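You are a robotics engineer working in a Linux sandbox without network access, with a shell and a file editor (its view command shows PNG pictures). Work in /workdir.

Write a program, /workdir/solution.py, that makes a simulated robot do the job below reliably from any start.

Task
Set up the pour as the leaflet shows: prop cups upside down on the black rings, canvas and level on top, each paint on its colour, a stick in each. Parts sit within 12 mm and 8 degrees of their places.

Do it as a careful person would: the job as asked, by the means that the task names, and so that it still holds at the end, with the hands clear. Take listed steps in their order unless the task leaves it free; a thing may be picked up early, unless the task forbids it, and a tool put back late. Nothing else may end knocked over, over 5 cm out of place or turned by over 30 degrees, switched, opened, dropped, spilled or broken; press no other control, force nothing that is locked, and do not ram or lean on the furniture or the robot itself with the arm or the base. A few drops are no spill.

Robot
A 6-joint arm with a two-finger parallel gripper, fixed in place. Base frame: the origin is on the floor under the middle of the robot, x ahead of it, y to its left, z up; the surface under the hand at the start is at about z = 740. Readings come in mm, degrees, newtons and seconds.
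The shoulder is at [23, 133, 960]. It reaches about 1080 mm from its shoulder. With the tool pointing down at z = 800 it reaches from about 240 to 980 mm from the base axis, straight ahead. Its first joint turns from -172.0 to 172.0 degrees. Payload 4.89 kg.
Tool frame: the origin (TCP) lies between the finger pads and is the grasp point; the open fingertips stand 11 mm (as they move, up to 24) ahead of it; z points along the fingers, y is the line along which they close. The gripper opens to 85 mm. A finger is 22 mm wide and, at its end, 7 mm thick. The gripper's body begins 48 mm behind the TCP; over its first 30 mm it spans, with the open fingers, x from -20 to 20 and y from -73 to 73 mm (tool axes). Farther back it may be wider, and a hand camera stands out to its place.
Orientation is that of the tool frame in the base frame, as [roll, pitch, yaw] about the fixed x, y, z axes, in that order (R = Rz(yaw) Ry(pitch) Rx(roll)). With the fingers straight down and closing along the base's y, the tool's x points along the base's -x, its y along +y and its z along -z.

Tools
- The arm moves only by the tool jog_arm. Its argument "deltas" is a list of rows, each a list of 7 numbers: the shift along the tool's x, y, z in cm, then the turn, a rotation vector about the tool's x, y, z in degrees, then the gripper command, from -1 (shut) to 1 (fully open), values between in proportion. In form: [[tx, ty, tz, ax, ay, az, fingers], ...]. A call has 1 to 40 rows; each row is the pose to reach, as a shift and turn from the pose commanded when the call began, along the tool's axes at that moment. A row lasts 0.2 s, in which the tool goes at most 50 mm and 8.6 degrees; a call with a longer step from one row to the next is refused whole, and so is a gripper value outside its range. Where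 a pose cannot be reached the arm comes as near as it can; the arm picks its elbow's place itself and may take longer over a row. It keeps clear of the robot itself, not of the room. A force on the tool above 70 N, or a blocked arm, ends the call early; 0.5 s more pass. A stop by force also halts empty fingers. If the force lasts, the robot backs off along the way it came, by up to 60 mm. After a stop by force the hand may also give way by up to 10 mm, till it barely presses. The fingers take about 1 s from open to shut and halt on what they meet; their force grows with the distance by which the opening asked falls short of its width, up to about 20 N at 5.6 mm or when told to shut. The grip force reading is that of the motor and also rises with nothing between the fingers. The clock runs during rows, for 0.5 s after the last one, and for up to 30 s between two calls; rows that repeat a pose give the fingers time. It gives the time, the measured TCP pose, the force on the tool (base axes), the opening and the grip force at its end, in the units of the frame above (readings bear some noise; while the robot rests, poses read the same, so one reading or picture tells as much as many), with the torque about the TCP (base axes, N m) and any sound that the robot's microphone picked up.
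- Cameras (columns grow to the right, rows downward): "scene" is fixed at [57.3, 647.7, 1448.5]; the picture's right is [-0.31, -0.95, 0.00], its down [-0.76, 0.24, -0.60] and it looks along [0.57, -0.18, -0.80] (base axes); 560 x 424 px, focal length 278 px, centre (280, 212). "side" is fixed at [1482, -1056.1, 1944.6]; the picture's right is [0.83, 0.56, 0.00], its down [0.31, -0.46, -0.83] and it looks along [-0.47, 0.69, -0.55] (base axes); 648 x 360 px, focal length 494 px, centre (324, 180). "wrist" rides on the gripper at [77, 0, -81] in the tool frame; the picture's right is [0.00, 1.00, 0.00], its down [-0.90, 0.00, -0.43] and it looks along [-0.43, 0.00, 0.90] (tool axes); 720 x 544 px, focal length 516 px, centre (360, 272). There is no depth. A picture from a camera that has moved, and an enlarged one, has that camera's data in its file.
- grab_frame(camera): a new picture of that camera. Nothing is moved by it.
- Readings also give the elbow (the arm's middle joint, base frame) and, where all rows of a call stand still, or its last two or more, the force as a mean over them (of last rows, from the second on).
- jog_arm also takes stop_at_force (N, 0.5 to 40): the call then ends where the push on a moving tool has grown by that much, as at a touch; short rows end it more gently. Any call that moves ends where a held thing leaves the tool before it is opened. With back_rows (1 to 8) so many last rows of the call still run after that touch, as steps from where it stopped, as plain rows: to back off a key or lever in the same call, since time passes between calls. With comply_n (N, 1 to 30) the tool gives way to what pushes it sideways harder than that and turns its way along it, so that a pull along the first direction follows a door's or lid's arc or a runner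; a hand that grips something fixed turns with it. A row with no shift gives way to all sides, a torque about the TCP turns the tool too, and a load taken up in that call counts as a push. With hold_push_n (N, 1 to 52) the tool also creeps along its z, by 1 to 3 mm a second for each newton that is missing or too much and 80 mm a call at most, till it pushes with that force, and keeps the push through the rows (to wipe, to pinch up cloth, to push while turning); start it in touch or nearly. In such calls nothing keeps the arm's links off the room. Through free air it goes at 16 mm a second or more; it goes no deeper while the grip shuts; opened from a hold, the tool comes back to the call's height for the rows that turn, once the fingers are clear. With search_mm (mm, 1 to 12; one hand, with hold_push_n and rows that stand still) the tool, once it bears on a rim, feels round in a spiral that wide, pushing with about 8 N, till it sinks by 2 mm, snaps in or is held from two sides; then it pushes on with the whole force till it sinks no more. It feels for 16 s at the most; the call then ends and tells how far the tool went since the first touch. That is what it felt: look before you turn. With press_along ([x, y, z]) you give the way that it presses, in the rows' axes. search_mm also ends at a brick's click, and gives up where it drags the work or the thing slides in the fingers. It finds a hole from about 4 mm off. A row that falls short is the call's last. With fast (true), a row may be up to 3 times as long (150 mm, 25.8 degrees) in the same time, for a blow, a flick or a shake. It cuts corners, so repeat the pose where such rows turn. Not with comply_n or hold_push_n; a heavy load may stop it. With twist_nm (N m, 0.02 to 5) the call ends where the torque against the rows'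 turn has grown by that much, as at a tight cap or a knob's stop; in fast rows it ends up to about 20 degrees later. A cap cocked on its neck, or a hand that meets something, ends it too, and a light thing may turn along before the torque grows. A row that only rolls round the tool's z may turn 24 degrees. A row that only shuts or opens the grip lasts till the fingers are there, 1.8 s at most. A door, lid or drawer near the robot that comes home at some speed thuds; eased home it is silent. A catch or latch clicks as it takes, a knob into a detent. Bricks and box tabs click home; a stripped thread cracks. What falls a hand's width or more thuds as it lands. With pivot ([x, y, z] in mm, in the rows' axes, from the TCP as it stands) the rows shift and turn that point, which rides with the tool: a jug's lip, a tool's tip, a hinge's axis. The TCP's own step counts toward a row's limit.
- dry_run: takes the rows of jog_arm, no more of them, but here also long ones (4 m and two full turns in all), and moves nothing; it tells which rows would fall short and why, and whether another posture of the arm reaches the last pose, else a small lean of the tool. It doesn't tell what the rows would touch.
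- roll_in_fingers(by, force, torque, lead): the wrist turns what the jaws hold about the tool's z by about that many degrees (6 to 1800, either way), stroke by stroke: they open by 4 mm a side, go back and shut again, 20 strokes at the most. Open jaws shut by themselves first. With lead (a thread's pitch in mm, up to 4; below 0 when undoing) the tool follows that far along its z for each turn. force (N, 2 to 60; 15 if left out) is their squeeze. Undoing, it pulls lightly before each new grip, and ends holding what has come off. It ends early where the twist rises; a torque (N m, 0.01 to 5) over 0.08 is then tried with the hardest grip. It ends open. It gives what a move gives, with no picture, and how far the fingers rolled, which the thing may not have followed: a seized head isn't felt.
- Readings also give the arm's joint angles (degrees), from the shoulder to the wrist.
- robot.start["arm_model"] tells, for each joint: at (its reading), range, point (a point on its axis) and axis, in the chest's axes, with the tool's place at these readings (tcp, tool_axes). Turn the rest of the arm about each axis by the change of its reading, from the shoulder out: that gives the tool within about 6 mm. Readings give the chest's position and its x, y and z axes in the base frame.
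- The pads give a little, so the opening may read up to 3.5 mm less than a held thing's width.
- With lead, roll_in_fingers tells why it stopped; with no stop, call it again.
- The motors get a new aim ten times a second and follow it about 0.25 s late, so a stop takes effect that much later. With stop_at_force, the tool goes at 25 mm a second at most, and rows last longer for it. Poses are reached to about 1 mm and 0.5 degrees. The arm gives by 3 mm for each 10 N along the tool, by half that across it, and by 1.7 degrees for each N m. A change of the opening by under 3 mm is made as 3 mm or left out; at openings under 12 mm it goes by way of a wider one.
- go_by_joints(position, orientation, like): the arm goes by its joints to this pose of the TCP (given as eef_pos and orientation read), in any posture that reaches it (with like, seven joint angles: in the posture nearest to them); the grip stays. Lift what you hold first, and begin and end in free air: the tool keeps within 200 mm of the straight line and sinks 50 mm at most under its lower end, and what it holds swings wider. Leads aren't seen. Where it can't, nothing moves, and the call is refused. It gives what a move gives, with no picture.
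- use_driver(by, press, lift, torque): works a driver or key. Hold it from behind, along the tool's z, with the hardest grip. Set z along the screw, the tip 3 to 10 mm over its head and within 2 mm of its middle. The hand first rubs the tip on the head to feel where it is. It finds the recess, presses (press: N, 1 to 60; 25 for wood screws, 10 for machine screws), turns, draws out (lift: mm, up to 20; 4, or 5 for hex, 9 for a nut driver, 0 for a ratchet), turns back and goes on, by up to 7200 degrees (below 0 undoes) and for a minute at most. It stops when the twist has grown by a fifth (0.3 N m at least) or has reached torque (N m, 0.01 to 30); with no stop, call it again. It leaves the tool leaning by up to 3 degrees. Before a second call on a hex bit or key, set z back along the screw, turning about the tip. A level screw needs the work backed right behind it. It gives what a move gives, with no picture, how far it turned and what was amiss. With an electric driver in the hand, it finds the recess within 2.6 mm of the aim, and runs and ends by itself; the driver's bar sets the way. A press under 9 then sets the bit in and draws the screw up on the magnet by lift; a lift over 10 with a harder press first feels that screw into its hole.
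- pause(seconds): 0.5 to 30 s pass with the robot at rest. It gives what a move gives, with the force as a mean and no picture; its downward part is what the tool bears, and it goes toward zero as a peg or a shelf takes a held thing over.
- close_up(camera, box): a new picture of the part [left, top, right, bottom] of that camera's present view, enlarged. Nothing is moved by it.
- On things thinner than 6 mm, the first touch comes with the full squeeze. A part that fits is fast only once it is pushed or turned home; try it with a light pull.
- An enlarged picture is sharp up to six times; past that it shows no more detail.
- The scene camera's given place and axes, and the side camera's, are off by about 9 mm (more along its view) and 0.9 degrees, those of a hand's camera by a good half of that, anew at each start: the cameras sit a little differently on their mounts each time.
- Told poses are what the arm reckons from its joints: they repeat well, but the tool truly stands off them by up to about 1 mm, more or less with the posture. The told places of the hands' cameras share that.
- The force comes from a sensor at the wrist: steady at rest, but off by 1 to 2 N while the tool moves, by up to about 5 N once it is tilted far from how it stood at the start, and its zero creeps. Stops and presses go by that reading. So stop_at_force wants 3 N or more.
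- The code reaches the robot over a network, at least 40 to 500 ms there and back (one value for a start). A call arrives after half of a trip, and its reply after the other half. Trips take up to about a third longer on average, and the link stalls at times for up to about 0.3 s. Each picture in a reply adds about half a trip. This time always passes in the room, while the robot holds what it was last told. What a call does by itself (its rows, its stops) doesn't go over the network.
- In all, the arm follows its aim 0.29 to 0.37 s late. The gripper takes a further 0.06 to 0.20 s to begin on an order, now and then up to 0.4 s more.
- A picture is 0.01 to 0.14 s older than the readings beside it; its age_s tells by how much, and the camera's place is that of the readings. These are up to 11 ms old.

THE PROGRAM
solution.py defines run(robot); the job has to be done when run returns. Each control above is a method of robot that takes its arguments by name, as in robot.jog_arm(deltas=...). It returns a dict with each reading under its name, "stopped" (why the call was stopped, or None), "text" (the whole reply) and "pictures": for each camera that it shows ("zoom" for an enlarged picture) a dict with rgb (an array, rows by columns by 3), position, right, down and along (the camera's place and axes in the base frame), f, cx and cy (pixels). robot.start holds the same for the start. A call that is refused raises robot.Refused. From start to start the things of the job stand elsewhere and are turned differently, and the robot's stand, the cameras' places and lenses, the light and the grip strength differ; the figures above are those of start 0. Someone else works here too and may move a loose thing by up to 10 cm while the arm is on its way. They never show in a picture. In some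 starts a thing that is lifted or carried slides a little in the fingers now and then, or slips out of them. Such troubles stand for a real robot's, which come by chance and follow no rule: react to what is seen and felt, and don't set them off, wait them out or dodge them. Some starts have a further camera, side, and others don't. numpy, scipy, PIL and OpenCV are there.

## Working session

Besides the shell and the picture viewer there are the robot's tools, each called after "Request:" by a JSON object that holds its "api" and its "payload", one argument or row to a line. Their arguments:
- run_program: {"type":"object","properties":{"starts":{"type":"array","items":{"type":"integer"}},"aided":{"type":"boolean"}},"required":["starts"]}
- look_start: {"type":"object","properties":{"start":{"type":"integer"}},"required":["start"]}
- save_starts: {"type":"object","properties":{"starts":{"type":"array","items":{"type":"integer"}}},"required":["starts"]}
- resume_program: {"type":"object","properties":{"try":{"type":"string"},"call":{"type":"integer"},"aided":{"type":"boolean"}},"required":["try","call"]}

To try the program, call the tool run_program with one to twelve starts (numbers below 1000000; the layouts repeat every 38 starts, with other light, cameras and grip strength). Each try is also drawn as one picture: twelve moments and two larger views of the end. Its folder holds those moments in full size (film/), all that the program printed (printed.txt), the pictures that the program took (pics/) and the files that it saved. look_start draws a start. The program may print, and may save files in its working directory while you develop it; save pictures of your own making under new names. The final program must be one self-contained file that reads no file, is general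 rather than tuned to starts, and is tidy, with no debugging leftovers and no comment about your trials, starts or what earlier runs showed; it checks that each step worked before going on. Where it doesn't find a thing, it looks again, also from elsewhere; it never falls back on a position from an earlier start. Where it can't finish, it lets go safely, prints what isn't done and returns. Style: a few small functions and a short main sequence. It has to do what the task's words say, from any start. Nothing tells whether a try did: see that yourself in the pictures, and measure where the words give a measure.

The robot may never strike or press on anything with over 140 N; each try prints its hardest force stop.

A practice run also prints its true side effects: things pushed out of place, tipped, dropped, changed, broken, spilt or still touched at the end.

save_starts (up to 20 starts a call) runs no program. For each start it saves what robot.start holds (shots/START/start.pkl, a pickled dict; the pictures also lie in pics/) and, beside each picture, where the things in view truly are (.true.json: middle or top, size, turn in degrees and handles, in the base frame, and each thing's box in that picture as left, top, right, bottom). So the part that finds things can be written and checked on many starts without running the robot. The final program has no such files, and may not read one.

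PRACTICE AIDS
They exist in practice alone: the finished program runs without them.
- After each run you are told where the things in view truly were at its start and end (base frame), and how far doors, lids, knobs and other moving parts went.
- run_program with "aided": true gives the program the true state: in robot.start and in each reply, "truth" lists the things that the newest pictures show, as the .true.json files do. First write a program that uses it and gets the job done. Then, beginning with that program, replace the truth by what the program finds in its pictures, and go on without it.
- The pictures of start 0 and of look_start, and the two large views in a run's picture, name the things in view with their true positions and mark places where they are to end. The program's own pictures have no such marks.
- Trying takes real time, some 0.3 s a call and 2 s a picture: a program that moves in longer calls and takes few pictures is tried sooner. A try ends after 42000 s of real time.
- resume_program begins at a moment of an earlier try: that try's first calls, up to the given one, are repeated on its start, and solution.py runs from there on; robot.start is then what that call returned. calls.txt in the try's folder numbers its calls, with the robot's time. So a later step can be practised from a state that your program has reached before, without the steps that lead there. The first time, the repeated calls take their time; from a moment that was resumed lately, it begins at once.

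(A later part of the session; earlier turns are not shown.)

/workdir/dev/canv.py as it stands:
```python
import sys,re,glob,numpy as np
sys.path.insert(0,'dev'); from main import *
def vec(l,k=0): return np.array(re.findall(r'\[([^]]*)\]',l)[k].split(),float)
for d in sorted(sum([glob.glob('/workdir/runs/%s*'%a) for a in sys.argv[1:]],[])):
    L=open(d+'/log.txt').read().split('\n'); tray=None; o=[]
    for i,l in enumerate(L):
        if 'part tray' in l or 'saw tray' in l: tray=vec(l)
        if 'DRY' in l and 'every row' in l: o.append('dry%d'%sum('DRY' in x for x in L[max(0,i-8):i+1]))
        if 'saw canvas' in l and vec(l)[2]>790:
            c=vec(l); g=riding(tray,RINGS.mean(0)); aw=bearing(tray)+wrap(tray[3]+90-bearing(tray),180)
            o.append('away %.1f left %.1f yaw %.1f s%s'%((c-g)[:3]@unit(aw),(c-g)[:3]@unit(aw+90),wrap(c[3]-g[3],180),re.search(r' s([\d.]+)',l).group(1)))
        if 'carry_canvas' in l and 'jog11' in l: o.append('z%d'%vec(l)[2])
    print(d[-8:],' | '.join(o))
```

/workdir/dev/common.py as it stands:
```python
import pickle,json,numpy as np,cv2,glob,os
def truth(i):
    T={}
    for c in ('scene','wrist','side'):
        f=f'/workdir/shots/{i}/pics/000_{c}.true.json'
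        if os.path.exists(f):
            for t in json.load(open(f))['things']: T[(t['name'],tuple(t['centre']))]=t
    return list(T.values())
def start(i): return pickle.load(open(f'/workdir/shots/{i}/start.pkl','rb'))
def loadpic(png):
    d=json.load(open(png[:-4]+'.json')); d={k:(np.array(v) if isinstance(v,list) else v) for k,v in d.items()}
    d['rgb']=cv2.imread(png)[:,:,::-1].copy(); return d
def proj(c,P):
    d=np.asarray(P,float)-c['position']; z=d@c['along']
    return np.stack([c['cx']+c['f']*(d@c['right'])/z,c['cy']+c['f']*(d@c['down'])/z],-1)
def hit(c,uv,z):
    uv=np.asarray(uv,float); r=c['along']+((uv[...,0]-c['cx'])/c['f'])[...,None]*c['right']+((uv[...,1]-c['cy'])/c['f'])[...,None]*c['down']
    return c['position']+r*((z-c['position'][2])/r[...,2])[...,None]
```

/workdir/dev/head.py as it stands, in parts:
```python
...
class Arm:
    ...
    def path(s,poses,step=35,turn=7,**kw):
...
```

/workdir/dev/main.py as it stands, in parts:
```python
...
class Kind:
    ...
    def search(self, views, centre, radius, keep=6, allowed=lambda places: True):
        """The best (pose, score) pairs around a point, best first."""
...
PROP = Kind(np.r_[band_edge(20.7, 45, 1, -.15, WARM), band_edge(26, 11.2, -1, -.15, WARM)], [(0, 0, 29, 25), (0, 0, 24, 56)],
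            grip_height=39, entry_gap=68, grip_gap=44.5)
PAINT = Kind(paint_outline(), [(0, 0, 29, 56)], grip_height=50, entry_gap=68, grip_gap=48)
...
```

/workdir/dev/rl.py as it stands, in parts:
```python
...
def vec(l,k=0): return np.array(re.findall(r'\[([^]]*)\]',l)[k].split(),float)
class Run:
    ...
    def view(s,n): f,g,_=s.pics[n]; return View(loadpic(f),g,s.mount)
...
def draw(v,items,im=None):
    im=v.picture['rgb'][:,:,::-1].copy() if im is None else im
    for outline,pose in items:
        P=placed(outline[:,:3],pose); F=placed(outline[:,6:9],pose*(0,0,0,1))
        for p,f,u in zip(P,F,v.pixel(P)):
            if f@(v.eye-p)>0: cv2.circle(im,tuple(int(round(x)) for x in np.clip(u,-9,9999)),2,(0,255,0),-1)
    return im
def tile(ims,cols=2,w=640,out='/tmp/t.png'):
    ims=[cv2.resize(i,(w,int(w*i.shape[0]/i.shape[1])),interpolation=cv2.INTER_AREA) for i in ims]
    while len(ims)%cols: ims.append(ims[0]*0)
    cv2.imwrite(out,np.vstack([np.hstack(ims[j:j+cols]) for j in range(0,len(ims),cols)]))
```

Request:
{"api": "run_program", "payload": {
  "starts": [113,114,115,116,117,118,119,120,121,122,123,124]
}}

```text
start 113: the program ran to its end; ended at 646 s after 300 calls; force stops 0; side effects: none; picture: runs/025_start113/film.png
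truly, at the start (base frame, mm): marked pouring tray middle [491.0, 446.0, 746.0], turned -44.0 degrees; empty prop cup middle [308.0, 662.0, 768.0], turned -53.0 degrees; empty prop cup middle [254.0, 740.0, 768.0], turned -26.0 degrees; empty prop cup middle [384.0, 740.0, 768.0], turned -51.0 degrees; empty prop cup middle [350.0, 839.0, 768.0], turned -35.0 degrees; oblong blank canvas middle [186.0, 587.0, 788.0], turned -39.0 degrees; pocket level middle [728.0, 239.0, 754.0], turned -51.0 degrees; pink banded cup middle [518.0, 164.0, 768.0], turned 134.0 degrees; short stir stick middle [777.0, 292.0, 803.0], turned -49.0 degrees; blue banded cup middle [849.0, 438.0, 768.0], turned -48.0 degrees; short stir stick middle [803.0, 262.0, 803.0], turned -49.0 degrees; purple banded cup middle [942.0, 119.0, 768.0], turned -76.0 degrees; short stir stick middle [827.0, 234.0, 803.0], turned 131.0 degrees; teal banded cup middle [784.0, 28.0, 768.0], turned -66.0 degrees; short stir stick middle [854.0, 204.0, 803.0], turned 131.0 degrees
truly, at the end (base frame, mm): marked pouring tray middle [491.0, 446.0, 746.0], turned -44.0 degrees; empty prop cup middle [332.0, 523.0, 772.0], turned -53.0 degrees; empty prop cup middle [410.0, 606.0, 772.0], turned -26.0 degrees; empty prop cup middle [452.0, 407.0, 772.0], turned -66.0 degrees; empty prop cup middle [530.0, 490.0, 772.0], turned -50.0 degrees; oblong blank canvas middle [430.0, 506.0, 809.0], turned -43.0 degrees; pocket level middle [428.0, 507.0, 831.0], turned 137.0 degrees; pink banded cup middle [589.0, 425.0, 772.0], turned 149.0 degrees; short stir stick middle [531.0, 365.0, 795.0], turned 45.0 degrees; blue banded cup middle [648.0, 369.0, 772.0], turned -76.0 degrees; short stir stick middle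 [588.0, 309.0, 794.0], turned 47.0 degrees; purple banded cup middle [518.0, 351.0, 772.0], turned -46.0 degrees; short stir stick middle [601.0, 438.0, 795.0], turned 46.0 degrees; teal banded cup middle [576.0, 295.0, 772.0], turned -66.0 degrees; short stir stick middle [661.0, 382.0, 795.0], turned 44.0 degrees; stick holder middle [817.0, 246.0, 758.0], turned -49.0 degrees
The pour is set up.

start 114: the program ran to its end; ended at 626 s after 308 calls; force stops 0; side effects: none; picture: runs/025_start114/film.png
truly, at the start (base frame, mm): marked pouring tray middle [480.0, 392.0, 746.0], turned -53.0 degrees; empty prop cup middle [351.0, 653.0, 768.0], turned -44.0 degrees; empty prop cup middle [269.0, 738.0, 768.0], turned -51.0 degrees; empty prop cup middle [441.0, 739.0, 768.0], turned -45.0 degrees; empty prop cup middle [406.0, 865.0, 768.0], turned -79.0 degrees; oblong blank canvas middle [248.0, 564.0, 788.0], turned -44.0 degrees; pocket level middle [652.0, 511.0, 754.0], turned 111.0 degrees; pink banded cup middle [930.0, 258.0, 768.0], turned -115.0 degrees; short stir stick middle [765.0, 282.0, 803.0], turned -45.0 degrees; blue banded cup middle [770.0, -38.0, 768.0], turned 178.0 degrees; short stir stick middle [793.0, 254.0, 803.0], turned -45.0 degrees; purple banded cup middle [849.0, 317.0, 768.0], turned -25.0 degrees; short stir stick middle [819.0, 228.0, 803.0], turned 135.0 degrees; teal banded cup middle [797.0, 124.0, 768.0], turned 148.0 degrees; short stir stick middle [847.0, 199.0, 803.0], turned 135.0 degrees; canvas rest block middle [248.0, 564.0, 760.0], turned -44.0 degrees
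truly, at the end (base frame, mm): marked pouring tray middle [480.0, 392.0, 746.0], turned -53.0 degrees; empty prop cup middle [335.0, 491.0, 772.0], turned -134.0 degrees; empty prop cup middle [426.0, 560.0, 772.0], turned -66.0 degrees; empty prop cup middle [434.0, 358.0, 772.0], turned -47.0 degrees; empty prop cup middle [526.0, 427.0, 772.0], turned -78.0 degrees; oblong blank canvas middle [431.0, 460.0, 809.0], turned -53.0 degrees; pocket level middle [430.0, 460.0, 831.0], turned 127.0 degrees; pink banded cup middle [573.0, 355.0, 772.0], turned -115.0 degrees; short stir stick middle [506.0, 301.0, 795.0], turned 34.0 degrees; blue banded cup middle [621.0, 291.0, 772.0], turned 163.0 degrees; short stir stick middle [552.0, 239.0, 795.0], turned 39.0 degrees; purple banded cup middle [491.0, 292.0, 772.0], turned -41.0 degrees; short stir stick middle [588.0, 364.0, 795.0], turned 36.0 degrees; teal banded cup middle [537.0, 228.0, 772.0], turned 133.0 degrees; short stir stick middle [636.0, 301.0, 795.0], turned 37.0 degrees; stick holder middle [810.0, 237.0, 758.0], turned -45.0 degrees
The pour is set up.

start 115: the program ran to its end; ended at 607 s after 296 calls; force stops 0; side effects: none; picture: runs/025_start115/film.png
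truly, at the start (base frame, mm): marked pouring tray middle [470.0, 551.0, 746.0], turned -51.0 degrees; empty prop cup middle [509.0, 799.0, 768.0], turned -35.0 degrees; empty prop cup middle [252.0, 894.0, 768.0], turned -35.0 degrees; empty prop cup middle [335.0, 822.0, 768.0], turned -37.0 degrees; empty prop cup middle [330.0, 961.0, 768.0], turned -19.0 degrees; oblong blank canvas middle [227.0, 727.0, 788.0], turned -53.0 degrees; pocket level middle [630.0, 315.0, 754.0], turned -164.0 degrees; pink banded cup middle [764.0, 280.0, 768.0], turned -15.0 degrees; short stir stick middle [781.0, 397.0, 803.0], turned -49.0 degrees; blue banded cup middle [766.0, 547.0, 768.0], turned 171.0 degrees; short stir stick middle [807.0, 367.0, 803.0], turned -49.0 degrees; purple banded cup middle [963.0, 447.0, 768.0], turned 27.0 degrees; short stir stick middle [831.0, 339.0, 803.0], turned 131.0 degrees; teal banded cup middle [776.0, 171.0, 768.0], turned -45.0 degrees; short stir stick middle [857.0, 309.0, 803.0], turned 131.0 degrees
truly, at the end (base frame, mm): marked pouring tray middle [470.0, 551.0, 746.0], turned -51.0 degrees; empty prop cup middle [424.0, 516.0, 772.0], turned -49.0 degrees; empty prop cup middle [409.0, 717.0, 772.0], turned -49.0 degrees; empty prop cup middle [320.0, 647.0, 772.0], turned 9.0 degrees; empty prop cup middle [514.0, 588.0, 772.0], turned -34.0 degrees; oblong blank canvas middle [419.0, 617.0, 809.0], turned -52.0 degrees; pocket level middle [416.0, 617.0, 831.0], turned -52.0 degrees; pink banded cup middle [563.0, 516.0, 772.0], turned 14.0 degrees; short stir stick middle [496.0, 463.0, 795.0], turned 39.0 degrees; blue banded cup middle [613.0, 454.0, 772.0], turned 125.0 degrees; short stir stick middle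 [546.0, 399.0, 795.0], turned 39.0 degrees; purple banded cup middle [482.0, 452.0, 772.0], turned 42.0 degrees; short stir stick middle [578.0, 525.0, 795.0], turned 35.0 degrees; teal banded cup middle [532.0, 387.0, 772.0], turned -58.0 degrees; short stir stick middle [628.0, 464.0, 794.0], turned 37.0 degrees; stick holder middle [819.0, 353.0, 758.0], turned -49.0 degrees
The pour is set up.

start 116: the program ran to its end; ended at 578 s after 295 calls; force stops 0; side effects: none; picture: runs/025_start116/film.png
truly, at the start (base frame, mm): marked pouring tray middle [464.0, 410.0, 746.0], turned -45.0 degrees; empty prop cup middle [476.0, 652.0, 768.0], turned -39.0 degrees; empty prop cup middle [268.0, 715.0, 768.0], turned -43.0 degrees; empty prop cup middle [432.0, 753.0, 768.0], turned -33.0 degrees; empty prop cup middle [338.0, 660.0, 768.0], turned -61.0 degrees; oblong blank canvas middle [209.0, 566.0, 788.0], turned -62.0 degrees; pocket level middle [627.0, 519.0, 754.0], turned -79.0 degrees; pink banded cup middle [714.0, 155.0, 768.0], turned 111.0 degrees; short stir stick middle [799.0, 284.0, 803.0], turned -46.0 degrees; blue banded cup middle [579.0, 114.0, 768.0], turned -109.0 degrees; short stir stick middle [827.0, 255.0, 803.0], turned -46.0 degrees; purple banded cup middle [764.0, 391.0, 768.0], turned -52.0 degrees; short stir stick middle [853.0, 229.0, 803.0], turned 134.0 degrees; teal banded cup middle [926.0, 358.0, 768.0], turned 16.0 degrees; short stir stick middle [880.0, 200.0, 803.0], turned 134.0 degrees; canvas rest block middle [209.0, 566.0, 760.0], turned -62.0 degrees
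truly, at the end (base frame, mm): marked pouring tray middle [464.0, 410.0, 746.0], turned -45.0 degrees; empty prop cup middle [421.0, 372.0, 772.0], turned -55.0 degrees; empty prop cup middle [385.0, 570.0, 772.0], turned -29.0 degrees; empty prop cup middle [503.0, 453.0, 772.0], turned -48.0 degrees; empty prop cup middle [303.0, 489.0, 772.0], turned -1.0 degrees; oblong blank canvas middle [406.0, 469.0, 809.0], turned -44.0 degrees; pocket level middle [401.0, 472.0, 831.0], turned -45.0 degrees; pink banded cup middle [562.0, 387.0, 772.0], turned 125.0 degrees; short stir stick middle [498.0, 329.0, 794.0], turned 48.0 degrees; blue banded cup middle [618.0, 330.0, 772.0], turned -124.0 degrees; short stir stick middle [557.0, 271.0, 794.0], turned 45.0 degrees; purple banded cup middle [487.0, 314.0, 772.0], turned -36.0 degrees; short stir stick middle [574.0, 400.0, 795.0], turned 45.0 degrees; teal banded cup middle [544.0, 257.0, 772.0], turned -45.0 degrees; short stir stick middle [632.0, 343.0, 794.0], turned 44.0 degrees; stick holder middle [842.0, 240.0, 758.0], turned -46.0 degrees
The pour is set up.

start 117: the program ran to its end; ended at 584 s after 296 calls; force stops 0; side effects: none; picture: runs/025_start117/film.png
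truly, at the start (base frame, mm): marked pouring tray middle [467.0, 388.0, 746.0], turned -50.0 degrees; empty prop cup middle [345.0, 661.0, 768.0], turned -64.0 degrees; empty prop cup middle [249.0, 764.0, 768.0], turned -64.0 degrees; empty prop cup middle [435.0, 695.0, 768.0], turned -36.0 degrees; empty prop cup middle [383.0, 774.0, 768.0], turned -31.0 degrees; oblong blank canvas middle [199.0, 593.0, 788.0], turned -53.0 degrees; pocket level middle [738.0, 384.0, 754.0], turned 114.0 degrees; pink banded cup middle [690.0, 64.0, 768.0], turned 175.0 degrees; blue banded cup middle [799.0, 89.0, 768.0], turned 119.0 degrees; purple banded cup middle [694.0, 206.0, 768.0], turned -97.0 degrees; teal banded cup middle [602.0, 120.0, 768.0], turned -120.0 degrees; short stir stick middle [848.0, 194.0, 803.0], turned 137.0 degrees; canvas rest block middle [199.0, 593.0, 760.0], turned -53.0 degrees
truly, at the end (base frame, mm): marked pouring tray middle [467.0, 388.0, 746.0], turned -50.0 degrees; empty prop cup middle [316.0, 480.0, 772.0], turned -63.0 degrees; empty prop cup middle [403.0, 554.0, 772.0], turned -77.0 degrees; empty prop cup middle [423.0, 353.0, 772.0], turned -52.0 degrees; empty prop cup middle [510.0, 428.0, 772.0], turned -46.0 degrees; oblong blank canvas middle [414.0, 454.0, 809.0], turned -50.0 degrees; pocket level middle [411.0, 456.0, 831.0], turned 130.0 degrees; pink banded cup middle [563.0, 357.0, 772.0], turned -170.0 degrees; short stir stick middle [498.0, 301.0, 794.0], turned 40.0 degrees; blue banded cup middle [613.0, 296.0, 772.0], turned 103.0 degrees; short stir stick middle [550.0, 240.0, 794.0], turned 40.0 degrees; purple banded cup middle [484.0, 290.0, 772.0], turned -101.0 degrees; short stir stick middle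 [577.0, 368.0, 795.0], turned 38.0 degrees; teal banded cup middle [535.0, 229.0, 772.0], turned -134.0 degrees; short stir stick middle [628.0, 307.0, 795.0], turned 39.0 degrees; stick holder middle [814.0, 226.0, 758.0], turned -43.0 degrees
The pour is set up.

start 118: the program ran to its end; ended at 640 s after 300 calls; force stops 0; side effects: none; picture: runs/025_start118/film.png
truly, at the start (base frame, mm): marked pouring tray middle [513.0, 402.0, 746.0], turned -47.0 degrees; empty prop cup middle [476.0, 692.0, 768.0], turned -36.0 degrees; empty prop cup middle [346.0, 686.0, 768.0], turned -21.0 degrees; empty prop cup middle [419.0, 753.0, 768.0], turned -66.0 degrees; empty prop cup middle [362.0, 867.0, 768.0], turned -80.0 degrees; oblong blank canvas middle [261.0, 567.0, 788.0], turned -46.0 degrees; pocket level middle [883.0, 326.0, 754.0], turned -44.0 degrees; pink banded cup middle [761.0, 177.0, 768.0], turned -98.0 degrees; blue banded cup middle [776.0, 444.0, 768.0], turned -41.0 degrees; short stir stick middle [841.0, 264.0, 803.0], turned -43.0 degrees; purple banded cup middle [808.0, 14.0, 768.0], turned -52.0 degrees; teal banded cup middle [941.0, 364.0, 768.0], turned 150.0 degrees; canvas rest block middle [261.0, 567.0, 760.0], turned -46.0 degrees
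truly, at the end (base frame, mm): marked pouring tray middle [513.0, 402.0, 746.0], turned -47.0 degrees; empty prop cup middle [440.0, 563.0, 772.0], turned -37.0 degrees; empty prop cup middle [356.0, 485.0, 772.0], turned 39.0 degrees; empty prop cup middle [472.0, 365.0, 772.0], turned -81.0 degrees; empty prop cup middle [554.0, 442.0, 772.0], turned -95.0 degrees; oblong blank canvas middle [457.0, 462.0, 809.0], turned -47.0 degrees; pocket level middle [453.0, 464.0, 831.0], turned -47.0 degrees; pink banded cup middle [610.0, 374.0, 772.0], turned -98.0 degrees; short stir stick middle [547.0, 315.0, 795.0], turned 42.0 degrees; blue banded cup middle [665.0, 316.0, 772.0], turned -72.0 degrees; short stir stick middle [603.0, 257.0, 795.0], turned 42.0 degrees; purple banded cup middle [534.0, 303.0, 772.0], turned -38.0 degrees; short stir stick middle [623.0, 386.0, 794.0], turned 43.0 degrees; teal banded cup middle [590.0, 245.0, 772.0], turned 120.0 degrees; short stir stick middle [679.0, 328.0, 795.0], turned 41.0 degrees; stick holder middle [859.0, 247.0, 758.0], turned -43.0 degrees
The pour is set up.

start 119: the program ran to its end; ended at 671 s after 297 calls; force stops 0; side effects: none; picture: runs/025_start119/film.png
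truly, at the start (base frame, mm): marked pouring tray middle [430.0, 436.0, 746.0], turned -45.0 degrees; empty prop cup middle [438.0, 716.0, 768.0], turned -77.0 degrees; empty prop cup middle [270.0, 734.0, 768.0], turned -79.0 degrees; empty prop cup middle [359.0, 765.0, 768.0], turned -53.0 degrees; empty prop cup middle [386.0, 864.0, 768.0], turned -21.0 degrees; oblong blank canvas middle [189.0, 594.0, 788.0], turned -42.0 degrees; pocket level middle [617.0, 529.0, 754.0], turned 72.0 degrees; pink banded cup middle [670.0, 97.0, 768.0], turned 122.0 degrees; short stir stick middle [745.0, 262.0, 803.0], turned -39.0 degrees; blue banded cup middle [591.0, 160.0, 768.0], turned 164.0 degrees; short stir stick middle [776.0, 236.0, 803.0], turned -39.0 degrees; purple banded cup middle [698.0, 189.0, 768.0], turned -120.0 degrees; short stir stick middle [804.0, 213.0, 803.0], turned 141.0 degrees; teal banded cup middle [775.0, 57.0, 768.0], turned 148.0 degrees; short stir stick middle [835.0, 188.0, 803.0], turned 141.0 degrees
truly, at the end (base frame, mm): marked pouring tray middle [430.0, 436.0, 746.0], turned -45.0 degrees; empty prop cup middle [352.0, 595.0, 772.0], turned -17.0 degrees; empty prop cup middle [271.0, 514.0, 772.0], turned -4.0 degrees; empty prop cup middle [387.0, 397.0, 772.0], turned -69.0 degrees; empty prop cup middle [469.0, 478.0, 772.0], turned -34.0 degrees; oblong blank canvas middle [373.0, 497.0, 809.0], turned -46.0 degrees; pocket level middle [370.0, 497.0, 831.0], turned 135.0 degrees; pink banded cup middle [526.0, 413.0, 772.0], turned 152.0 degrees; short stir stick middle [465.0, 352.0, 795.0], turned 43.0 degrees; blue banded cup middle [582.0, 357.0, 772.0], turned 149.0 degrees; short stir stick middle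 [522.0, 295.0, 794.0], turned 44.0 degrees; purple banded cup middle [452.0, 340.0, 772.0], turned -90.0 degrees; short stir stick middle [539.0, 426.0, 795.0], turned 44.0 degrees; teal banded cup middle [508.0, 283.0, 772.0], turned 132.0 degrees; short stir stick middle [595.0, 370.0, 795.0], turned 45.0 degrees; stick holder middle [792.0, 223.0, 758.0], turned -39.0 degrees
The pour is set up.

start 120: the program ran to its end; ended at 659 s after 293 calls; force stops 0; side effects: none; picture: runs/025_start120/film.png
truly, at the start (base frame, mm): marked pouring tray middle [504.0, 372.0, 746.0], turned -41.0 degrees; empty prop cup middle [366.0, 627.0, 768.0], turned -49.0 degrees; empty prop cup middle [308.0, 681.0, 768.0], turned -47.0 degrees; empty prop cup middle [532.0, 697.0, 768.0], turned -17.0 degrees; empty prop cup middle [400.0, 820.0, 768.0], turned -66.0 degrees; oblong blank canvas middle [262.0, 530.0, 788.0], turned -37.0 degrees; pocket level middle [757.0, 455.0, 754.0], turned -21.0 degrees; pink banded cup middle [1006.0, 139.0, 768.0], turned 21.0 degrees; short stir stick middle [791.0, 239.0, 803.0], turned -44.0 degrees; blue banded cup middle [676.0, 132.0, 768.0], turned -151.0 degrees; purple banded cup middle [732.0, 29.0, 768.0], turned -16.0 degrees; teal banded cup middle [835.0, 315.0, 768.0], turned 178.0 degrees; canvas rest block middle [262.0, 530.0, 760.0], turned -37.0 degrees; stick holder middle [833.0, 198.0, 758.0], turned -44.0 degrees
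truly, at the end (base frame, mm): marked pouring tray middle [504.0, 372.0, 746.0], turned -41.0 degrees; empty prop cup middle [341.0, 440.0, 772.0], turned -169.0 degrees; empty prop cup middle [416.0, 526.0, 772.0], turned -76.0 degrees; empty prop cup middle [466.0, 331.0, 772.0], turned -33.0 degrees; empty prop cup middle [541.0, 417.0, 772.0], turned -95.0 degrees; oblong blank canvas middle [443.0, 428.0, 809.0], turned -41.0 degrees; pocket level middle [441.0, 428.0, 831.0], turned -41.0 degrees; pink banded cup middle [602.0, 355.0, 772.0], turned -9.0 degrees; short stir stick middle [546.0, 292.0, 795.0], turned 51.0 degrees; blue banded cup middle [663.0, 303.0, 772.0], turned -167.0 degrees; short stir stick middle [605.0, 239.0, 795.0], turned 50.0 degrees; purple banded cup middle [535.0, 278.0, 772.0], turned 29.0 degrees; short stir stick middle [614.0, 369.0, 795.0], turned 49.0 degrees; teal banded cup middle [594.0, 225.0, 772.0], turned 149.0 degrees; short stir stick middle [674.0, 317.0, 794.0], turned 51.0 degrees; stick holder middle [829.0, 202.0, 758.0], turned -44.0 degrees
The pour is set up.

start 121: the program ran to its end; ended at 639 s after 293 calls; force stops 0; side effects: none; picture: runs/025_start121/film.png
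truly, at the start (base frame, mm): marked pouring tray middle [566.0, 506.0, 746.0], turned -47.0 degrees; empty prop cup middle [402.0, 716.0, 768.0], turned -57.0 degrees; empty prop cup middle [333.0, 781.0, 768.0], turned -48.0 degrees; empty prop cup middle [473.0, 820.0, 768.0], turned -18.0 degrees; empty prop cup middle [392.0, 891.0, 768.0], turned -35.0 degrees; oblong blank canvas middle [261.0, 658.0, 788.0], turned -35.0 degrees; pocket level middle [641.0, 661.0, 754.0], turned 128.0 degrees; pink banded cup middle [782.0, 124.0, 768.0], turned -1.0 degrees; blue banded cup middle [899.0, 90.0, 768.0], turned 14.0 degrees; purple banded cup middle [692.0, 222.0, 768.0], turned 120.0 degrees; teal banded cup middle [977.0, 370.0, 768.0], turned -49.0 degrees; canvas rest block middle [261.0, 658.0, 760.0], turned -35.0 degrees
truly, at the end (base frame, mm): marked pouring tray middle [566.0, 506.0, 746.0], turned -47.0 degrees; empty prop cup middle [411.0, 591.0, 772.0], turned -57.0 degrees; empty prop cup middle [496.0, 668.0, 772.0], turned -47.0 degrees; empty prop cup middle [523.0, 468.0, 772.0], turned -34.0 degrees; empty prop cup middle [607.0, 545.0, 772.0], turned -50.0 degrees; oblong blank canvas middle [512.0, 569.0, 809.0], turned -47.0 degrees; pocket level middle [506.0, 569.0, 831.0], turned 133.0 degrees; pink banded cup middle [662.0, 477.0, 772.0], turned 29.0 degrees; short stir stick middle [600.0, 419.0, 795.0], turned 45.0 degrees; blue banded cup middle [716.0, 419.0, 772.0], turned -2.0 degrees; short stir stick middle [652.0, 359.0, 795.0], turned 42.0 degrees; purple banded cup middle [586.0, 407.0, 772.0], turned 135.0 degrees; short stir stick middle [676.0, 489.0, 794.0], turned 43.0 degrees; teal banded cup middle [638.0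, 347.0, 772.0], turned 69.0 degrees; short stir stick middle [730.0, 430.0, 794.0], turned 40.0 degrees; stick holder middle [890.0, 311.0, 758.0], turned -39.0 degrees
The pour is set up.

start 122: the program ran to its end; ended at 605 s after 298 calls; force stops 0; side effects: none; picture: runs/025_start122/film.png
truly, at the start (base frame, mm): marked pouring tray middle [379.0, 406.0, 746.0], turned -49.0 degrees; empty prop cup middle [244.0, 689.0, 768.0], turned -63.0 degrees; empty prop cup middle [152.0, 770.0, 768.0], turned -48.0 degrees; empty prop cup middle [360.0, 738.0, 768.0], turned -43.0 degrees; empty prop cup middle [295.0, 816.0, 768.0], turned -75.0 degrees; oblong blank canvas middle [128.0, 575.0, 788.0], turned -68.0 degrees; pocket level middle [456.0, 650.0, 754.0], turned -22.0 degrees; pink banded cup middle [672.0, 243.0, 768.0], turned 108.0 degrees; short stir stick middle [663.0, 421.0, 803.0], turned -37.0 degrees; blue banded cup middle [596.0, 131.0, 768.0], turned -1.0 degrees; short stir stick middle [695.0, 397.0, 803.0], turned -37.0 degrees; purple banded cup middle [799.0, 269.0, 768.0], turned 26.0 degrees; short stir stick middle [724.0, 375.0, 803.0], turned 143.0 degrees; teal banded cup middle [790.0, 143.0, 768.0], turned 153.0 degrees; short stir stick middle [756.0, 351.0, 803.0], turned 143.0 degrees; canvas rest block middle [128.0, 575.0, 760.0], turned -68.0 degrees
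truly, at the end (base frame, mm): marked pouring tray middle [379.0, 406.0, 746.0], turned -49.0 degrees; empty prop cup middle [226.0, 496.0, 772.0], turned -17.0 degrees; empty prop cup middle [313.0, 570.0, 772.0], turned -61.0 degrees; empty prop cup middle [335.0, 370.0, 772.0], turned -58.0 degrees; empty prop cup middle [422.0, 445.0, 772.0], turned -90.0 degrees; oblong blank canvas middle [326.0, 467.0, 809.0], turned -48.0 degrees; pocket level middle [322.0, 472.0, 831.0], turned 131.0 degrees; pink banded cup middle [474.0, 376.0, 772.0], turned 139.0 degrees; short stir stick middle [409.0, 319.0, 795.0], turned 39.0 degrees; blue banded cup middle [526.0, 315.0, 772.0], turned -29.0 degrees; short stir stick middle [462.0, 258.0, 795.0], turned 41.0 degrees; purple banded cup middle [395.0, 308.0, 772.0], turned 41.0 degrees; short stir stick middle [487.0, 388.0, 795.0], turned 42.0 degrees; teal banded cup middle [449.0, 246.0, 772.0], turned 139.0 degrees; short stir stick middle [541.0, 325.0, 794.0], turned 38.0 degrees; stick holder middle [711.0, 385.0, 758.0], turned -37.0 degrees
The pour is set up.

start 123: the program ran to its end; ended at 622 s after 317 calls; force stops 0; side effects: none; picture: runs/025_start123/film.png
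truly, at the start (base frame, mm): marked pouring tray middle [530.0, 375.0, 746.0], turned -54.0 degrees; empty prop cup middle [357.0, 638.0, 768.0], turned -50.0 degrees; empty prop cup middle [317.0, 705.0, 768.0], turned -44.0 degrees; empty prop cup middle [526.0, 667.0, 768.0], turned -54.0 degrees; empty prop cup middle [404.0, 822.0, 768.0], turned -61.0 degrees; oblong blank canvas middle [246.0, 556.0, 788.0], turned -40.0 degrees; pocket level middle [834.0, 390.0, 754.0], turned 116.0 degrees; pink banded cup middle [767.0, 10.0, 768.0], turned 117.0 degrees; short stir stick middle [801.0, 250.0, 803.0], turned -45.0 degrees; blue banded cup middle [676.0, 91.0, 768.0], turned -66.0 degrees; short stir stick middle [829.0, 221.0, 803.0], turned -45.0 degrees; purple banded cup middle [941.0, 290.0, 768.0], turned 99.0 degrees; short stir stick middle [855.0, 195.0, 803.0], turned 135.0 degrees; teal banded cup middle [842.0, 91.0, 768.0], turned 127.0 degrees; short stir stick middle [883.0, 167.0, 803.0], turned 135.0 degrees
truly, at the end (base frame, mm): marked pouring tray middle [530.0, 375.0, 746.0], turned -54.0 degrees; empty prop cup middle [387.0, 478.0, 772.0], turned -80.0 degrees; empty prop cup middle [479.0, 544.0, 772.0], turned -59.0 degrees; empty prop cup middle [483.0, 343.0, 772.0], turned -67.0 degrees; empty prop cup middle [576.0, 410.0, 772.0], turned -76.0 degrees; oblong blank canvas middle [481.0, 444.0, 809.0], turned -54.0 degrees; pocket level middle [481.0, 445.0, 831.0], turned 126.0 degrees; pink banded cup middle [623.0, 337.0, 772.0], turned 133.0 degrees; short stir stick middle [554.0, 286.0, 795.0], turned 37.0 degrees; blue banded cup middle [669.0, 271.0, 772.0], turned -82.0 degrees; short stir stick middle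 [600.0, 221.0, 795.0], turned 37.0 degrees; purple banded cup middle [539.0, 275.0, 772.0], turned 143.0 degrees; short stir stick middle [637.0, 347.0, 795.0], turned 37.0 degrees; teal banded cup middle [585.0, 211.0, 772.0], turned 88.0 degrees; short stir stick middle [685.0, 281.0, 795.0], turned 34.0 degrees; stick holder middle [844.0, 206.0, 758.0], turned -45.0 degrees
The pour is set up.

start 124: the program ran to its end; ended at 593 s after 300 calls; force stops 0; side effects: none; picture: runs/025_start124/film.png
truly, at the start (base frame, mm): marked pouring tray middle [478.0, 489.0, 746.0], turned -49.0 degrees; empty prop cup middle [353.0, 737.0, 768.0], turned -48.0 degrees; empty prop cup middle [261.0, 822.0, 768.0], turned -50.0 degrees; empty prop cup middle [520.0, 851.0, 768.0], turned -66.0 degrees; empty prop cup middle [386.0, 856.0, 768.0], turned -66.0 degrees; oblong blank canvas middle [217.0, 653.0, 788.0], turned -39.0 degrees; pocket level middle [752.0, 500.0, 754.0], turned 87.0 degrees; pink banded cup middle [682.0, 145.0, 768.0], turned 176.0 degrees; blue banded cup middle [611.0, 214.0, 768.0], turned 9.0 degrees; purple banded cup middle [921.0, 183.0, 768.0], turned -38.0 degrees; teal banded cup middle [791.0, 181.0, 768.0], turned 17.0 degrees; canvas rest block middle [217.0, 653.0, 760.0], turned -39.0 degrees
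truly, at the end (base frame, mm): marked pouring tray middle [478.0, 489.0, 746.0], turned -49.0 degrees; empty prop cup middle [324.0, 579.0, 772.0], turned 13.0 degrees; empty prop cup middle [411.0, 653.0, 772.0], turned -50.0 degrees; empty prop cup middle [520.0, 529.0, 772.0], turned -67.0 degrees; empty prop cup middle [435.0, 454.0, 772.0], turned -71.0 degrees; oblong blank canvas middle [423.0, 552.0, 809.0], turned -48.0 degrees; pocket level middle [421.0, 552.0, 831.0], turned 131.0 degrees; pink banded cup middle [574.0, 459.0, 772.0], turned -169.0 degrees; short stir stick middle [508.0, 402.0, 795.0], turned 40.0 degrees; blue banded cup middle [626.0, 399.0, 772.0], turned -21.0 degrees; short stir stick middle [562.0, 342.0, 795.0], turned 40.0 degrees; purple banded cup middle [494.0, 391.0, 772.0], turned -10.0 degrees; short stir stick middle [587.0, 472.0, 795.0], turned 43.0 degrees; teal banded cup middle [548.0, 330.0, 772.0], turned -12.0 degrees; short stir stick middle [639.0, 412.0, 794.0], turned 42.0 degrees; stick holder middle [863.0, 383.0, 758.0], turned -27.0 degrees
The pour is set up.
```

```bash
cd /workdir; python dev/sum.py 025; python dev/canv.py 025
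```

```text
025_start113 n 300 takes 13  |  
025_start114 n 308 takes 13  |  | low 45:pro.35
025_start115 n 296 takes 13  | 166 paint cup d73.7 s0.38 | low 20:pro.35 27:pro.34
025_start116 n 295 takes 13  |  | low 27:pro.33
025_start117 n 296 takes 13  | 148 paint cup d54.3 s0.56 
025_start118 n 300 takes 13  | 48 prop cup d57.7 s0.45 
025_start119 n 297 takes 13  | 67 prop cup d79.2 s0.48 
025_start120 n 293 takes 13  |  
025_start121 n 293 takes 13  |  
025_start122 n 298 takes 13  | 56 STOP put/move g45.2/1.6; 158 STOP put/travel g48.6/2.0 
025_start123 n 317 takes 14  | 172 STOP put/travel g48.5/0.1; 179 paint cup d38.4 s0.54 
025_start124 n 300 takes 13  | 56 STOP put/move g45.2/1.4; 67 prop cup d72.6 s0.57 
start113 dry1 | away -0.0 left 0.2 yaw 0.6 s0.48
start114 dry1 | away 2.0 left -0.4 yaw 0.5 s0.45
start115 dry1 | z822 | away 1.4 left -2.2 yaw -0.4 s0.47
start116 dry3 | away 0.6 left -2.8 yaw 1.3 s0.51
start117 dry1 | z821 | away 1.8 left -0.4 yaw 0.3 s0.47
start118 dry1 | away -0.2 left -2.4 yaw 0.6 s0.51
start119 dry1 | away 2.9 left -1.3 yaw -0.5 s0.42
start120 dry1 | away 1.6 left -2.2 yaw 0.9 s0.50
start121 dry1 | z822 | away 3.8 left -1.6 yaw 0.2 s0.43
start122 dry3 | z821 | away 0.3 left -3.5 yaw 1.0 s0.45
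start123 dry1 | away 0.1 left -0.5 yaw -0.2 s0.50
start124 dry1 | z821 | away 0.6 left -1.7 yaw 0.6 s0.49
```

View /workdir/dev/leaf2.png

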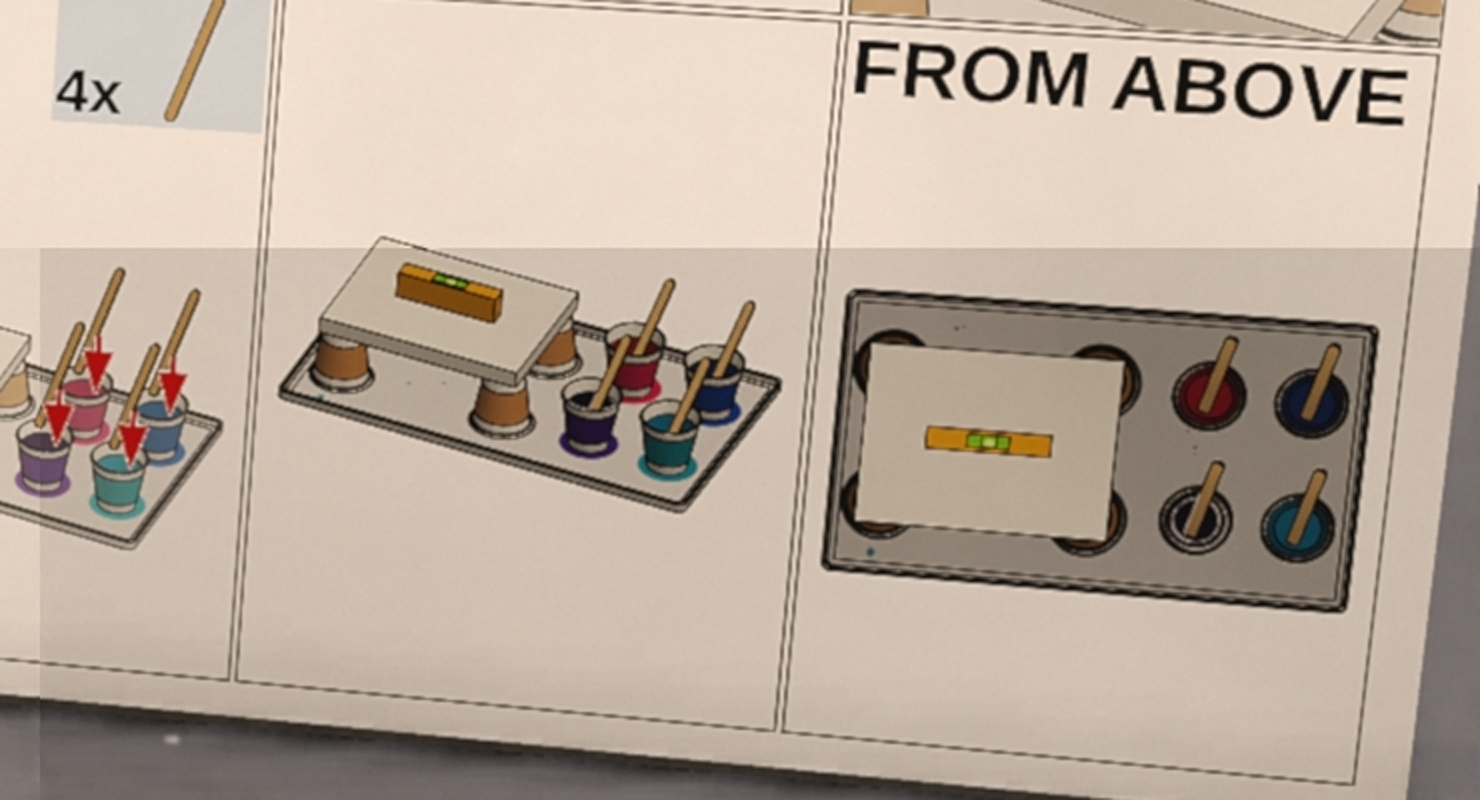

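```bash
cd /workdir; sed -n '/^166 /,/^181 /p' runs/025_start123/log.txt | cut -c1-170; echo;  sed -n '/^40 /,/^62 /p' runs/025_start114/log.txt | cut -c1-170 | grep -v pau0
```

```text
166 PIC put/hover/look
    saw paint cup [842.9 90.9 740.0 0.0] d1.0 s0.56 
167 t368 jog2 put/take/move [843 90 830] [180 -0 -174] F [0.2 0.3 -0.1] g67.9/0.0  
168 t371 jog6 put/take/move [842 91 790] [180 -0 -174] F [0.4 0.0 0.5] g67.9/0.1  
169 t372 jog1 put/take/grip [843 91 790] [180 -0 -174] F [0.7 -0.2 2.1] g49.2/2.3  
170 t373 pau0 put/take/grip [843 91 790] [180 -0 -174] F [0.7 -0.1 2.1] g49.7/3.3  
171 t374 pau0 put/take/grip [843 91 790] [180 -0 -174] F [0.7 -0.1 2.4] g49.7/3.3  
172 t378 jog20 put/travel [674 196 816] [-180 0 179] F [0.5 0.0 0.2] g48.5/0.1 STOP:stopped in row 14: the held thing left the tool; the commanded pose is 
173 t379 jog1 put/let_go/grip [674 197 816] [-180 0 179] F [0.6 -0.2 0.2] g68.4/0.0  
174 t380 pau0 put/let_go/grip [674 197 816] [-180 0 179] F [0.6 -0.4 0.4] g68.4/0.1  
175 t381 pau0 put/let_go/grip [674 197 816] [-180 0 179] F [0.6 -0.4 0.1] g68.4/0.0  
176 t383 jog4 put/let_go/move [673 196 856] [-180 0 179] F [0.4 -0.1 0.0] g68.4/0.0  
177 t385 jog6 put/hover/travel [674 196 829] [-180 0 -174] F [0.6 0.3 0.4] g68.4/0.0  
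178 t386 jog2 put/hover/move [674 196 830] [-180 0 -174] F [0.1 0.3 0.4] g68.4/0.1  
179 PIC put/hover/look
    saw paint cup [703.8 172.9 740.0 0.0] d38.4 s0.54 JUMP
180 t389 jog7 put/hover/travel [703 173 830] [180 0 -159] F [0.3 -0.2 0.0] g68.4/0.1  
181 t390 jog2 put/hover/move [703 173 830] [180 0 -159] F [0.0 0.1 0.2] g68.4/0.1  

42 t127 jog5 put/let_go/move [336 491 830] [-180 0 142] F [-0.3 0.4 0.6] g68.0/0.1  
43 t129 jog5 put/hover/travel [336 491 831] [180 0 142] F [-0.4 0.4 0.6] g68.0/0.0  
44 t131 jog2 put/hover/move [336 492 831] [180 0 142] F [-0.5 0.3 -0.2] g68.0/0.1  
45 PIC put/hover/look
    saw prop cup [336.7 490.5 744.0 306.9] d1.6 s0.35 
46 t138 jog29 put/hover/travel [270 737 830] [180 -0 -113] F [0.6 0.1 0.4] g68.0/0.1  
47 t139 jog2 put/hover/move [270 738 831] [180 -0 -113] F [-0.1 -0.9 -0.2] g68.0/0.1  
48 PIC put/hover/look
    saw prop cup [270.2 738.0 740.0 0.0] d0.4 s0.56 
49 t140 jog2 put/take/move [270 738 831] [180 -0 -113] F [0.2 -0.8 -0.5] g68.0/0.1  
50 t143 jog7 put/take/move [271 738 778] [180 -0 -113] F [-0.3 -0.7 0.3] g68.0/0.0  
51 t145 jog1 put/take/grip [271 738 779] [180 0 -113] F [-0.1 -0.2 1.5] g43.3/3.1  
54 t152 jog18 put/travel [427 560 806] [-180 0 -128] F [-0.6 -0.1 0.3] g43.3/3.2  
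55 t153 jog2 put/move [427 560 797] [-180 -0 -128] F [0.2 0.8 0.3] g43.3/2.8  
56 t156 jog12 put/move [427 560 783] [-180 0 -128] F [0.3 -0.5 2.0] g43.3/2.3  
57 t157 jog1 put/let_go/grip [427 560 782] [-180 0 -128] F [0.0 0.1 1.2] g68.0/0.1  
60 t161 jog5 put/let_go/move [427 561 830] [-180 0 -128] F [0.8 0.0 -0.1] g68.0/0.1  
61 t164 jog5 put/hover/travel [427 560 831] [180 0 -128] F [0.3 0.4 0.2] g68.0/0.1  
62 t165 jog2 put/hover/move [426 560 830] [180 0 -128] F [0.3 0.2 0.2] g68.0/0.1  
```

```bash
cd /workdir; cat > /tmp/p.py <<'E'
import sys; sys.path.insert(0,'/workdir/dev')
from rl import *
ims=[]
for name,n,k in (('025_start114',45,PROP),('025_start115',166,PAINT),('025_start115',27,PROP),('025_start118',48,PROP)):
    r=Run(name); i=[j for j,l in enumerate(r.L) if l.startswith('%d PIC'%n)][0]; items=[]
    for l in r.L[i+1:i+6]:
        if not l.startswith('    saw'): break
        print(name,l); 
        if 'cup' in l: items.append((k.outline,vec(l)))
    ims.append(draw(r.view(n),items))
tile(ims)
E
python /tmp/p.py
```

```text
025_start114     saw prop cup [336.7 490.5 744.0 306.9] d1.6 s0.35 
025_start115     saw paint cup [827.9 118.8 740.0 0.0] d73.7 s0.38 JUMP
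025_start115     saw canvas [212.9 742.7 780.0 127.1] d0.1 s0.56 
025_start115     saw prop cup [509.2 797.6 740.0 0.0] d0.6 s0.55 
025_start115     saw prop cup [334.9 821.5 740.0 0.0] d0.4 s0.51 
025_start115     saw prop cup [330.1 960.7 740.0 0.0] d0.1 s0.57 
025_start115     saw prop cup [252.3 893.3 740.0 0.0] d0.1 s0.34 
025_start118     saw prop cup [508.3 643.2 740.0 0.0] d57.7 s0.45 JUMP
```

View /tmp/t.png

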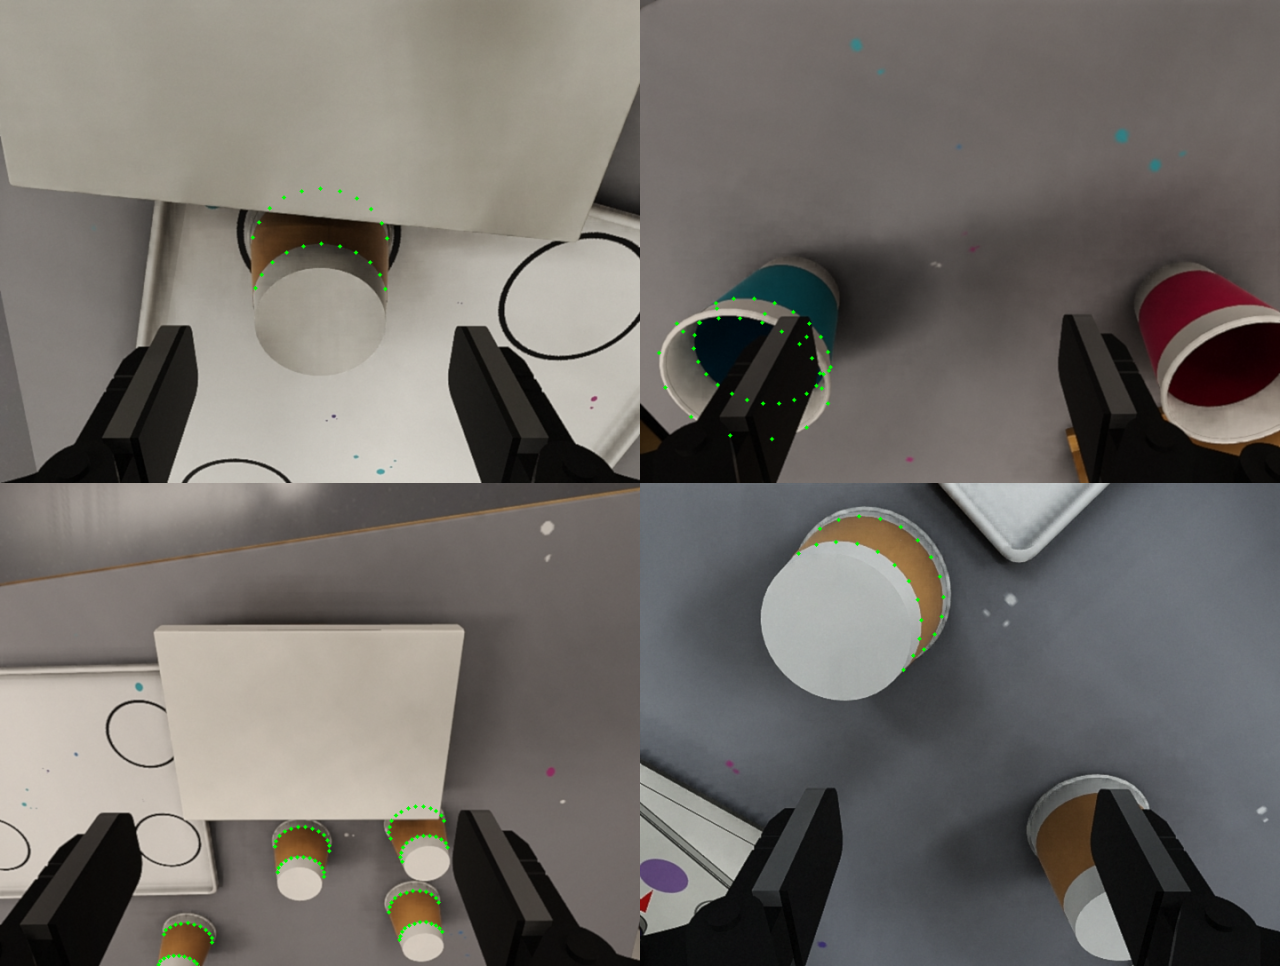

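```bash
cd /workdir; cat > dev/grips.py <<'E'
import sys,re,glob,numpy as np
rows={}
for d in sorted(sum([glob.glob('/workdir/runs/%s*'%a) for a in sys.argv[1:]],[])):
    L=open(d+'/log.txt').read().split('\n'); kind=None
    for l in L:
        m=re.search(r' g([\d.]+)/([\d.]+)',l)
        if not m: continue
        g,f=map(float,m.groups())
        if 38<g<53 and re.search('put/(take/grip|travel|move|set_down)',l):
            z=float(re.search(r'\[([^]]*)\]',l).group(1).split()[2])
            if 'take' in l: kind='prop' if z<785 else 'paint'
            rows.setdefault((kind,l.split()[3].split('/')[1]),[]).append((g,f))
for k,v in rows.items():
    v=np.array(v); print(k,len(v),'gap',np.percentile(v[:,0],[0,5,50,95,100]).round(1),'force',np.percentile(v[:,1],[0,1,5,50,95,99,100]).round(1))
E
python dev/grips.py 023 024 025; grep -h "g6[78]\.[0-9]/" runs/025*/log.txt | grep -o "g6[78]\.[0-9]/[0-9.]*" | cut -d/ -f2 | sort -n | uniq -c | tail -5; sed -n '/^22[0-9] /,/^25[0-9] /p' runs/025_start120/log.txt | cut -c1-150 | grep -v pau0 | head -36
```

```text
('prop', 'take') 316 gap [40.  43.7 45.1 45.6 48.5] force [ 0.   0.1  1.   1.7  2.5  7.3 14.5]
('prop', 'travel') 104 gap [43.2 44.4 45.1 45.3 45.6] force [0.  0.6 0.9 1.6 2.3 2.6 3.2]
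('prop', 'move') 204 gap [43.2 44.4 45.1 45.4 45.6] force [0.5 0.7 1.  1.7 2.4 2.7 2.9]
('paint', 'take') 341 gap [43.5 48.  49.3 50.4 52. ] force [ 0.   1.   1.8  3.3  6.5 16.3 19.9]
('paint', 'travel') 103 gap [47.1 48.4 49.2 49.7 50. ] force [0.1 1.6 1.9 3.  4.1 4.4 4.7]
('paint', 'move') 200 gap [47.1 48.4 49.3 49.9 50. ] force [1.7 1.8 2.  3.  3.9 5.  5.2]
    481 0.0
    430 0.1
     68 0.2
      2 0.3
220 t517 jog18 draw_stick/travel [790 239 896] [-180 7 -134] F [1.2 -1.1 -0.2] g50.0/0.1  
221 t519 jog2 draw_stick/move [791 240 898] [-180 7 -134] F [0.6 -0.9 0.3] g50.0/0.1  
222 PIC draw_stick/look
    saw stick holder [833.7 199.7 740.0 135.7] d1.1 s0.58 
223 t521 jog2 draw_stick/take/move [792 238 898] [180 8 -134] F [0.4 -1.3 -0.8] g24.0/0.1  
224 t524 jog6 draw_stick/take/move [791 239 858] [180 8 -134] F [0.9 -0.9 0.2] g24.0/0.0  
225 t525 jog1 draw_stick/take/grip [791 239 858] [180 8 -134] F [0.8 -1.0 0.4] g10.0/38.0  
228 t530 jog6 draw_stick/move [792 239 903] [180 8 -134] F [1.0 -1.2 -0.6] g10.0/38.0  
229 t535 jog19 stand_stick/travel [527 269 927] [-180 8 -131] F [1.2 -1.2 -0.1] g10.0/38.0  
230 t537 jog6 stand_stick [528 269 873] [180 8 -131] F [0.5 -1.3 -0.7] g10.0/37.7  
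231 t539 jog5 stand_stick [552 298 859] [180 -12 -131] F [-0.1 -0.8 1.5] g10.0/37.6  
232 t542 jog8 stand_stick [553 298 854] [180 -12 -131] F [-0.2 -1.6 3.5] g10.0/37.6  
233 t543 jog1 stand_stick/grip [553 298 853] [180 -12 -131] F [0.3 -0.4 0.6] g29.6/0.1  
236 t548 jog4 stand_stick/move [552 298 893] [180 -12 -131] F [0.0 -0.9 1.3] g59.6/0.1  
237 PIC look
    saw paint cup [594.3 225.7 744.0 318.9] d0.7 s0.54 
    saw paint cup [534.8 278.8 744.0 318.9] d0.7 s0.50 
    saw paint cup [602.3 356.4 744.0 318.9] d0.7 s0.55 
238 t554 jog20 draw_stick/travel [820 213 898] [180 8 -134] F [0.7 -0.9 0.7] g49.6/0.0  
239 t555 jog2 draw_stick/move [818 213 898] [180 8 -134] F [0.3 -1.2 -0.5] g49.6/0.1  
240 PIC draw_stick/look
    saw stick holder [833.7 199.7 740.0 135.6] d0.0 s0.65 
241 t557 jog2 draw_stick/take/move [820 210 898] [180 8 -134] F [0.4 -1.3 -0.6] g23.6/0.0  
242 t560 jog6 draw_stick/take/move [820 211 858] [180 8 -134] F [0.4 -0.9 0.0] g23.6/0.1  
243 t561 jog1 draw_stick/take/grip [820 211 858] [180 8 -134] F [-0.2 -0.6 0.2] g10.0/38.3  
246 t566 jog6 draw_stick/move [820 211 902] [180 8 -134] F [-0.2 -0.9 0.3] g10.0/37.6  
247 t571 jog17 stand_stick/travel [586 218 927] [-180 8 -132] F [0.9 -0.6 0.1] g10.0/37.9  
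248 t573 jog6 stand_stick [586 216 873] [180 8 -131] F [1.1 -0.6 -0.1] g10.0/37.9  
249 t575 jog5 stand_stick [611 246 858] [180 -12 -131] F [0.2 -1.1 1.4] g10.0/37.7  
250 t577 jog7 stand_stick [611 246 853] [-180 -12 -131] F [0.6 -1.3 3.0] g10.0/38.0  
```

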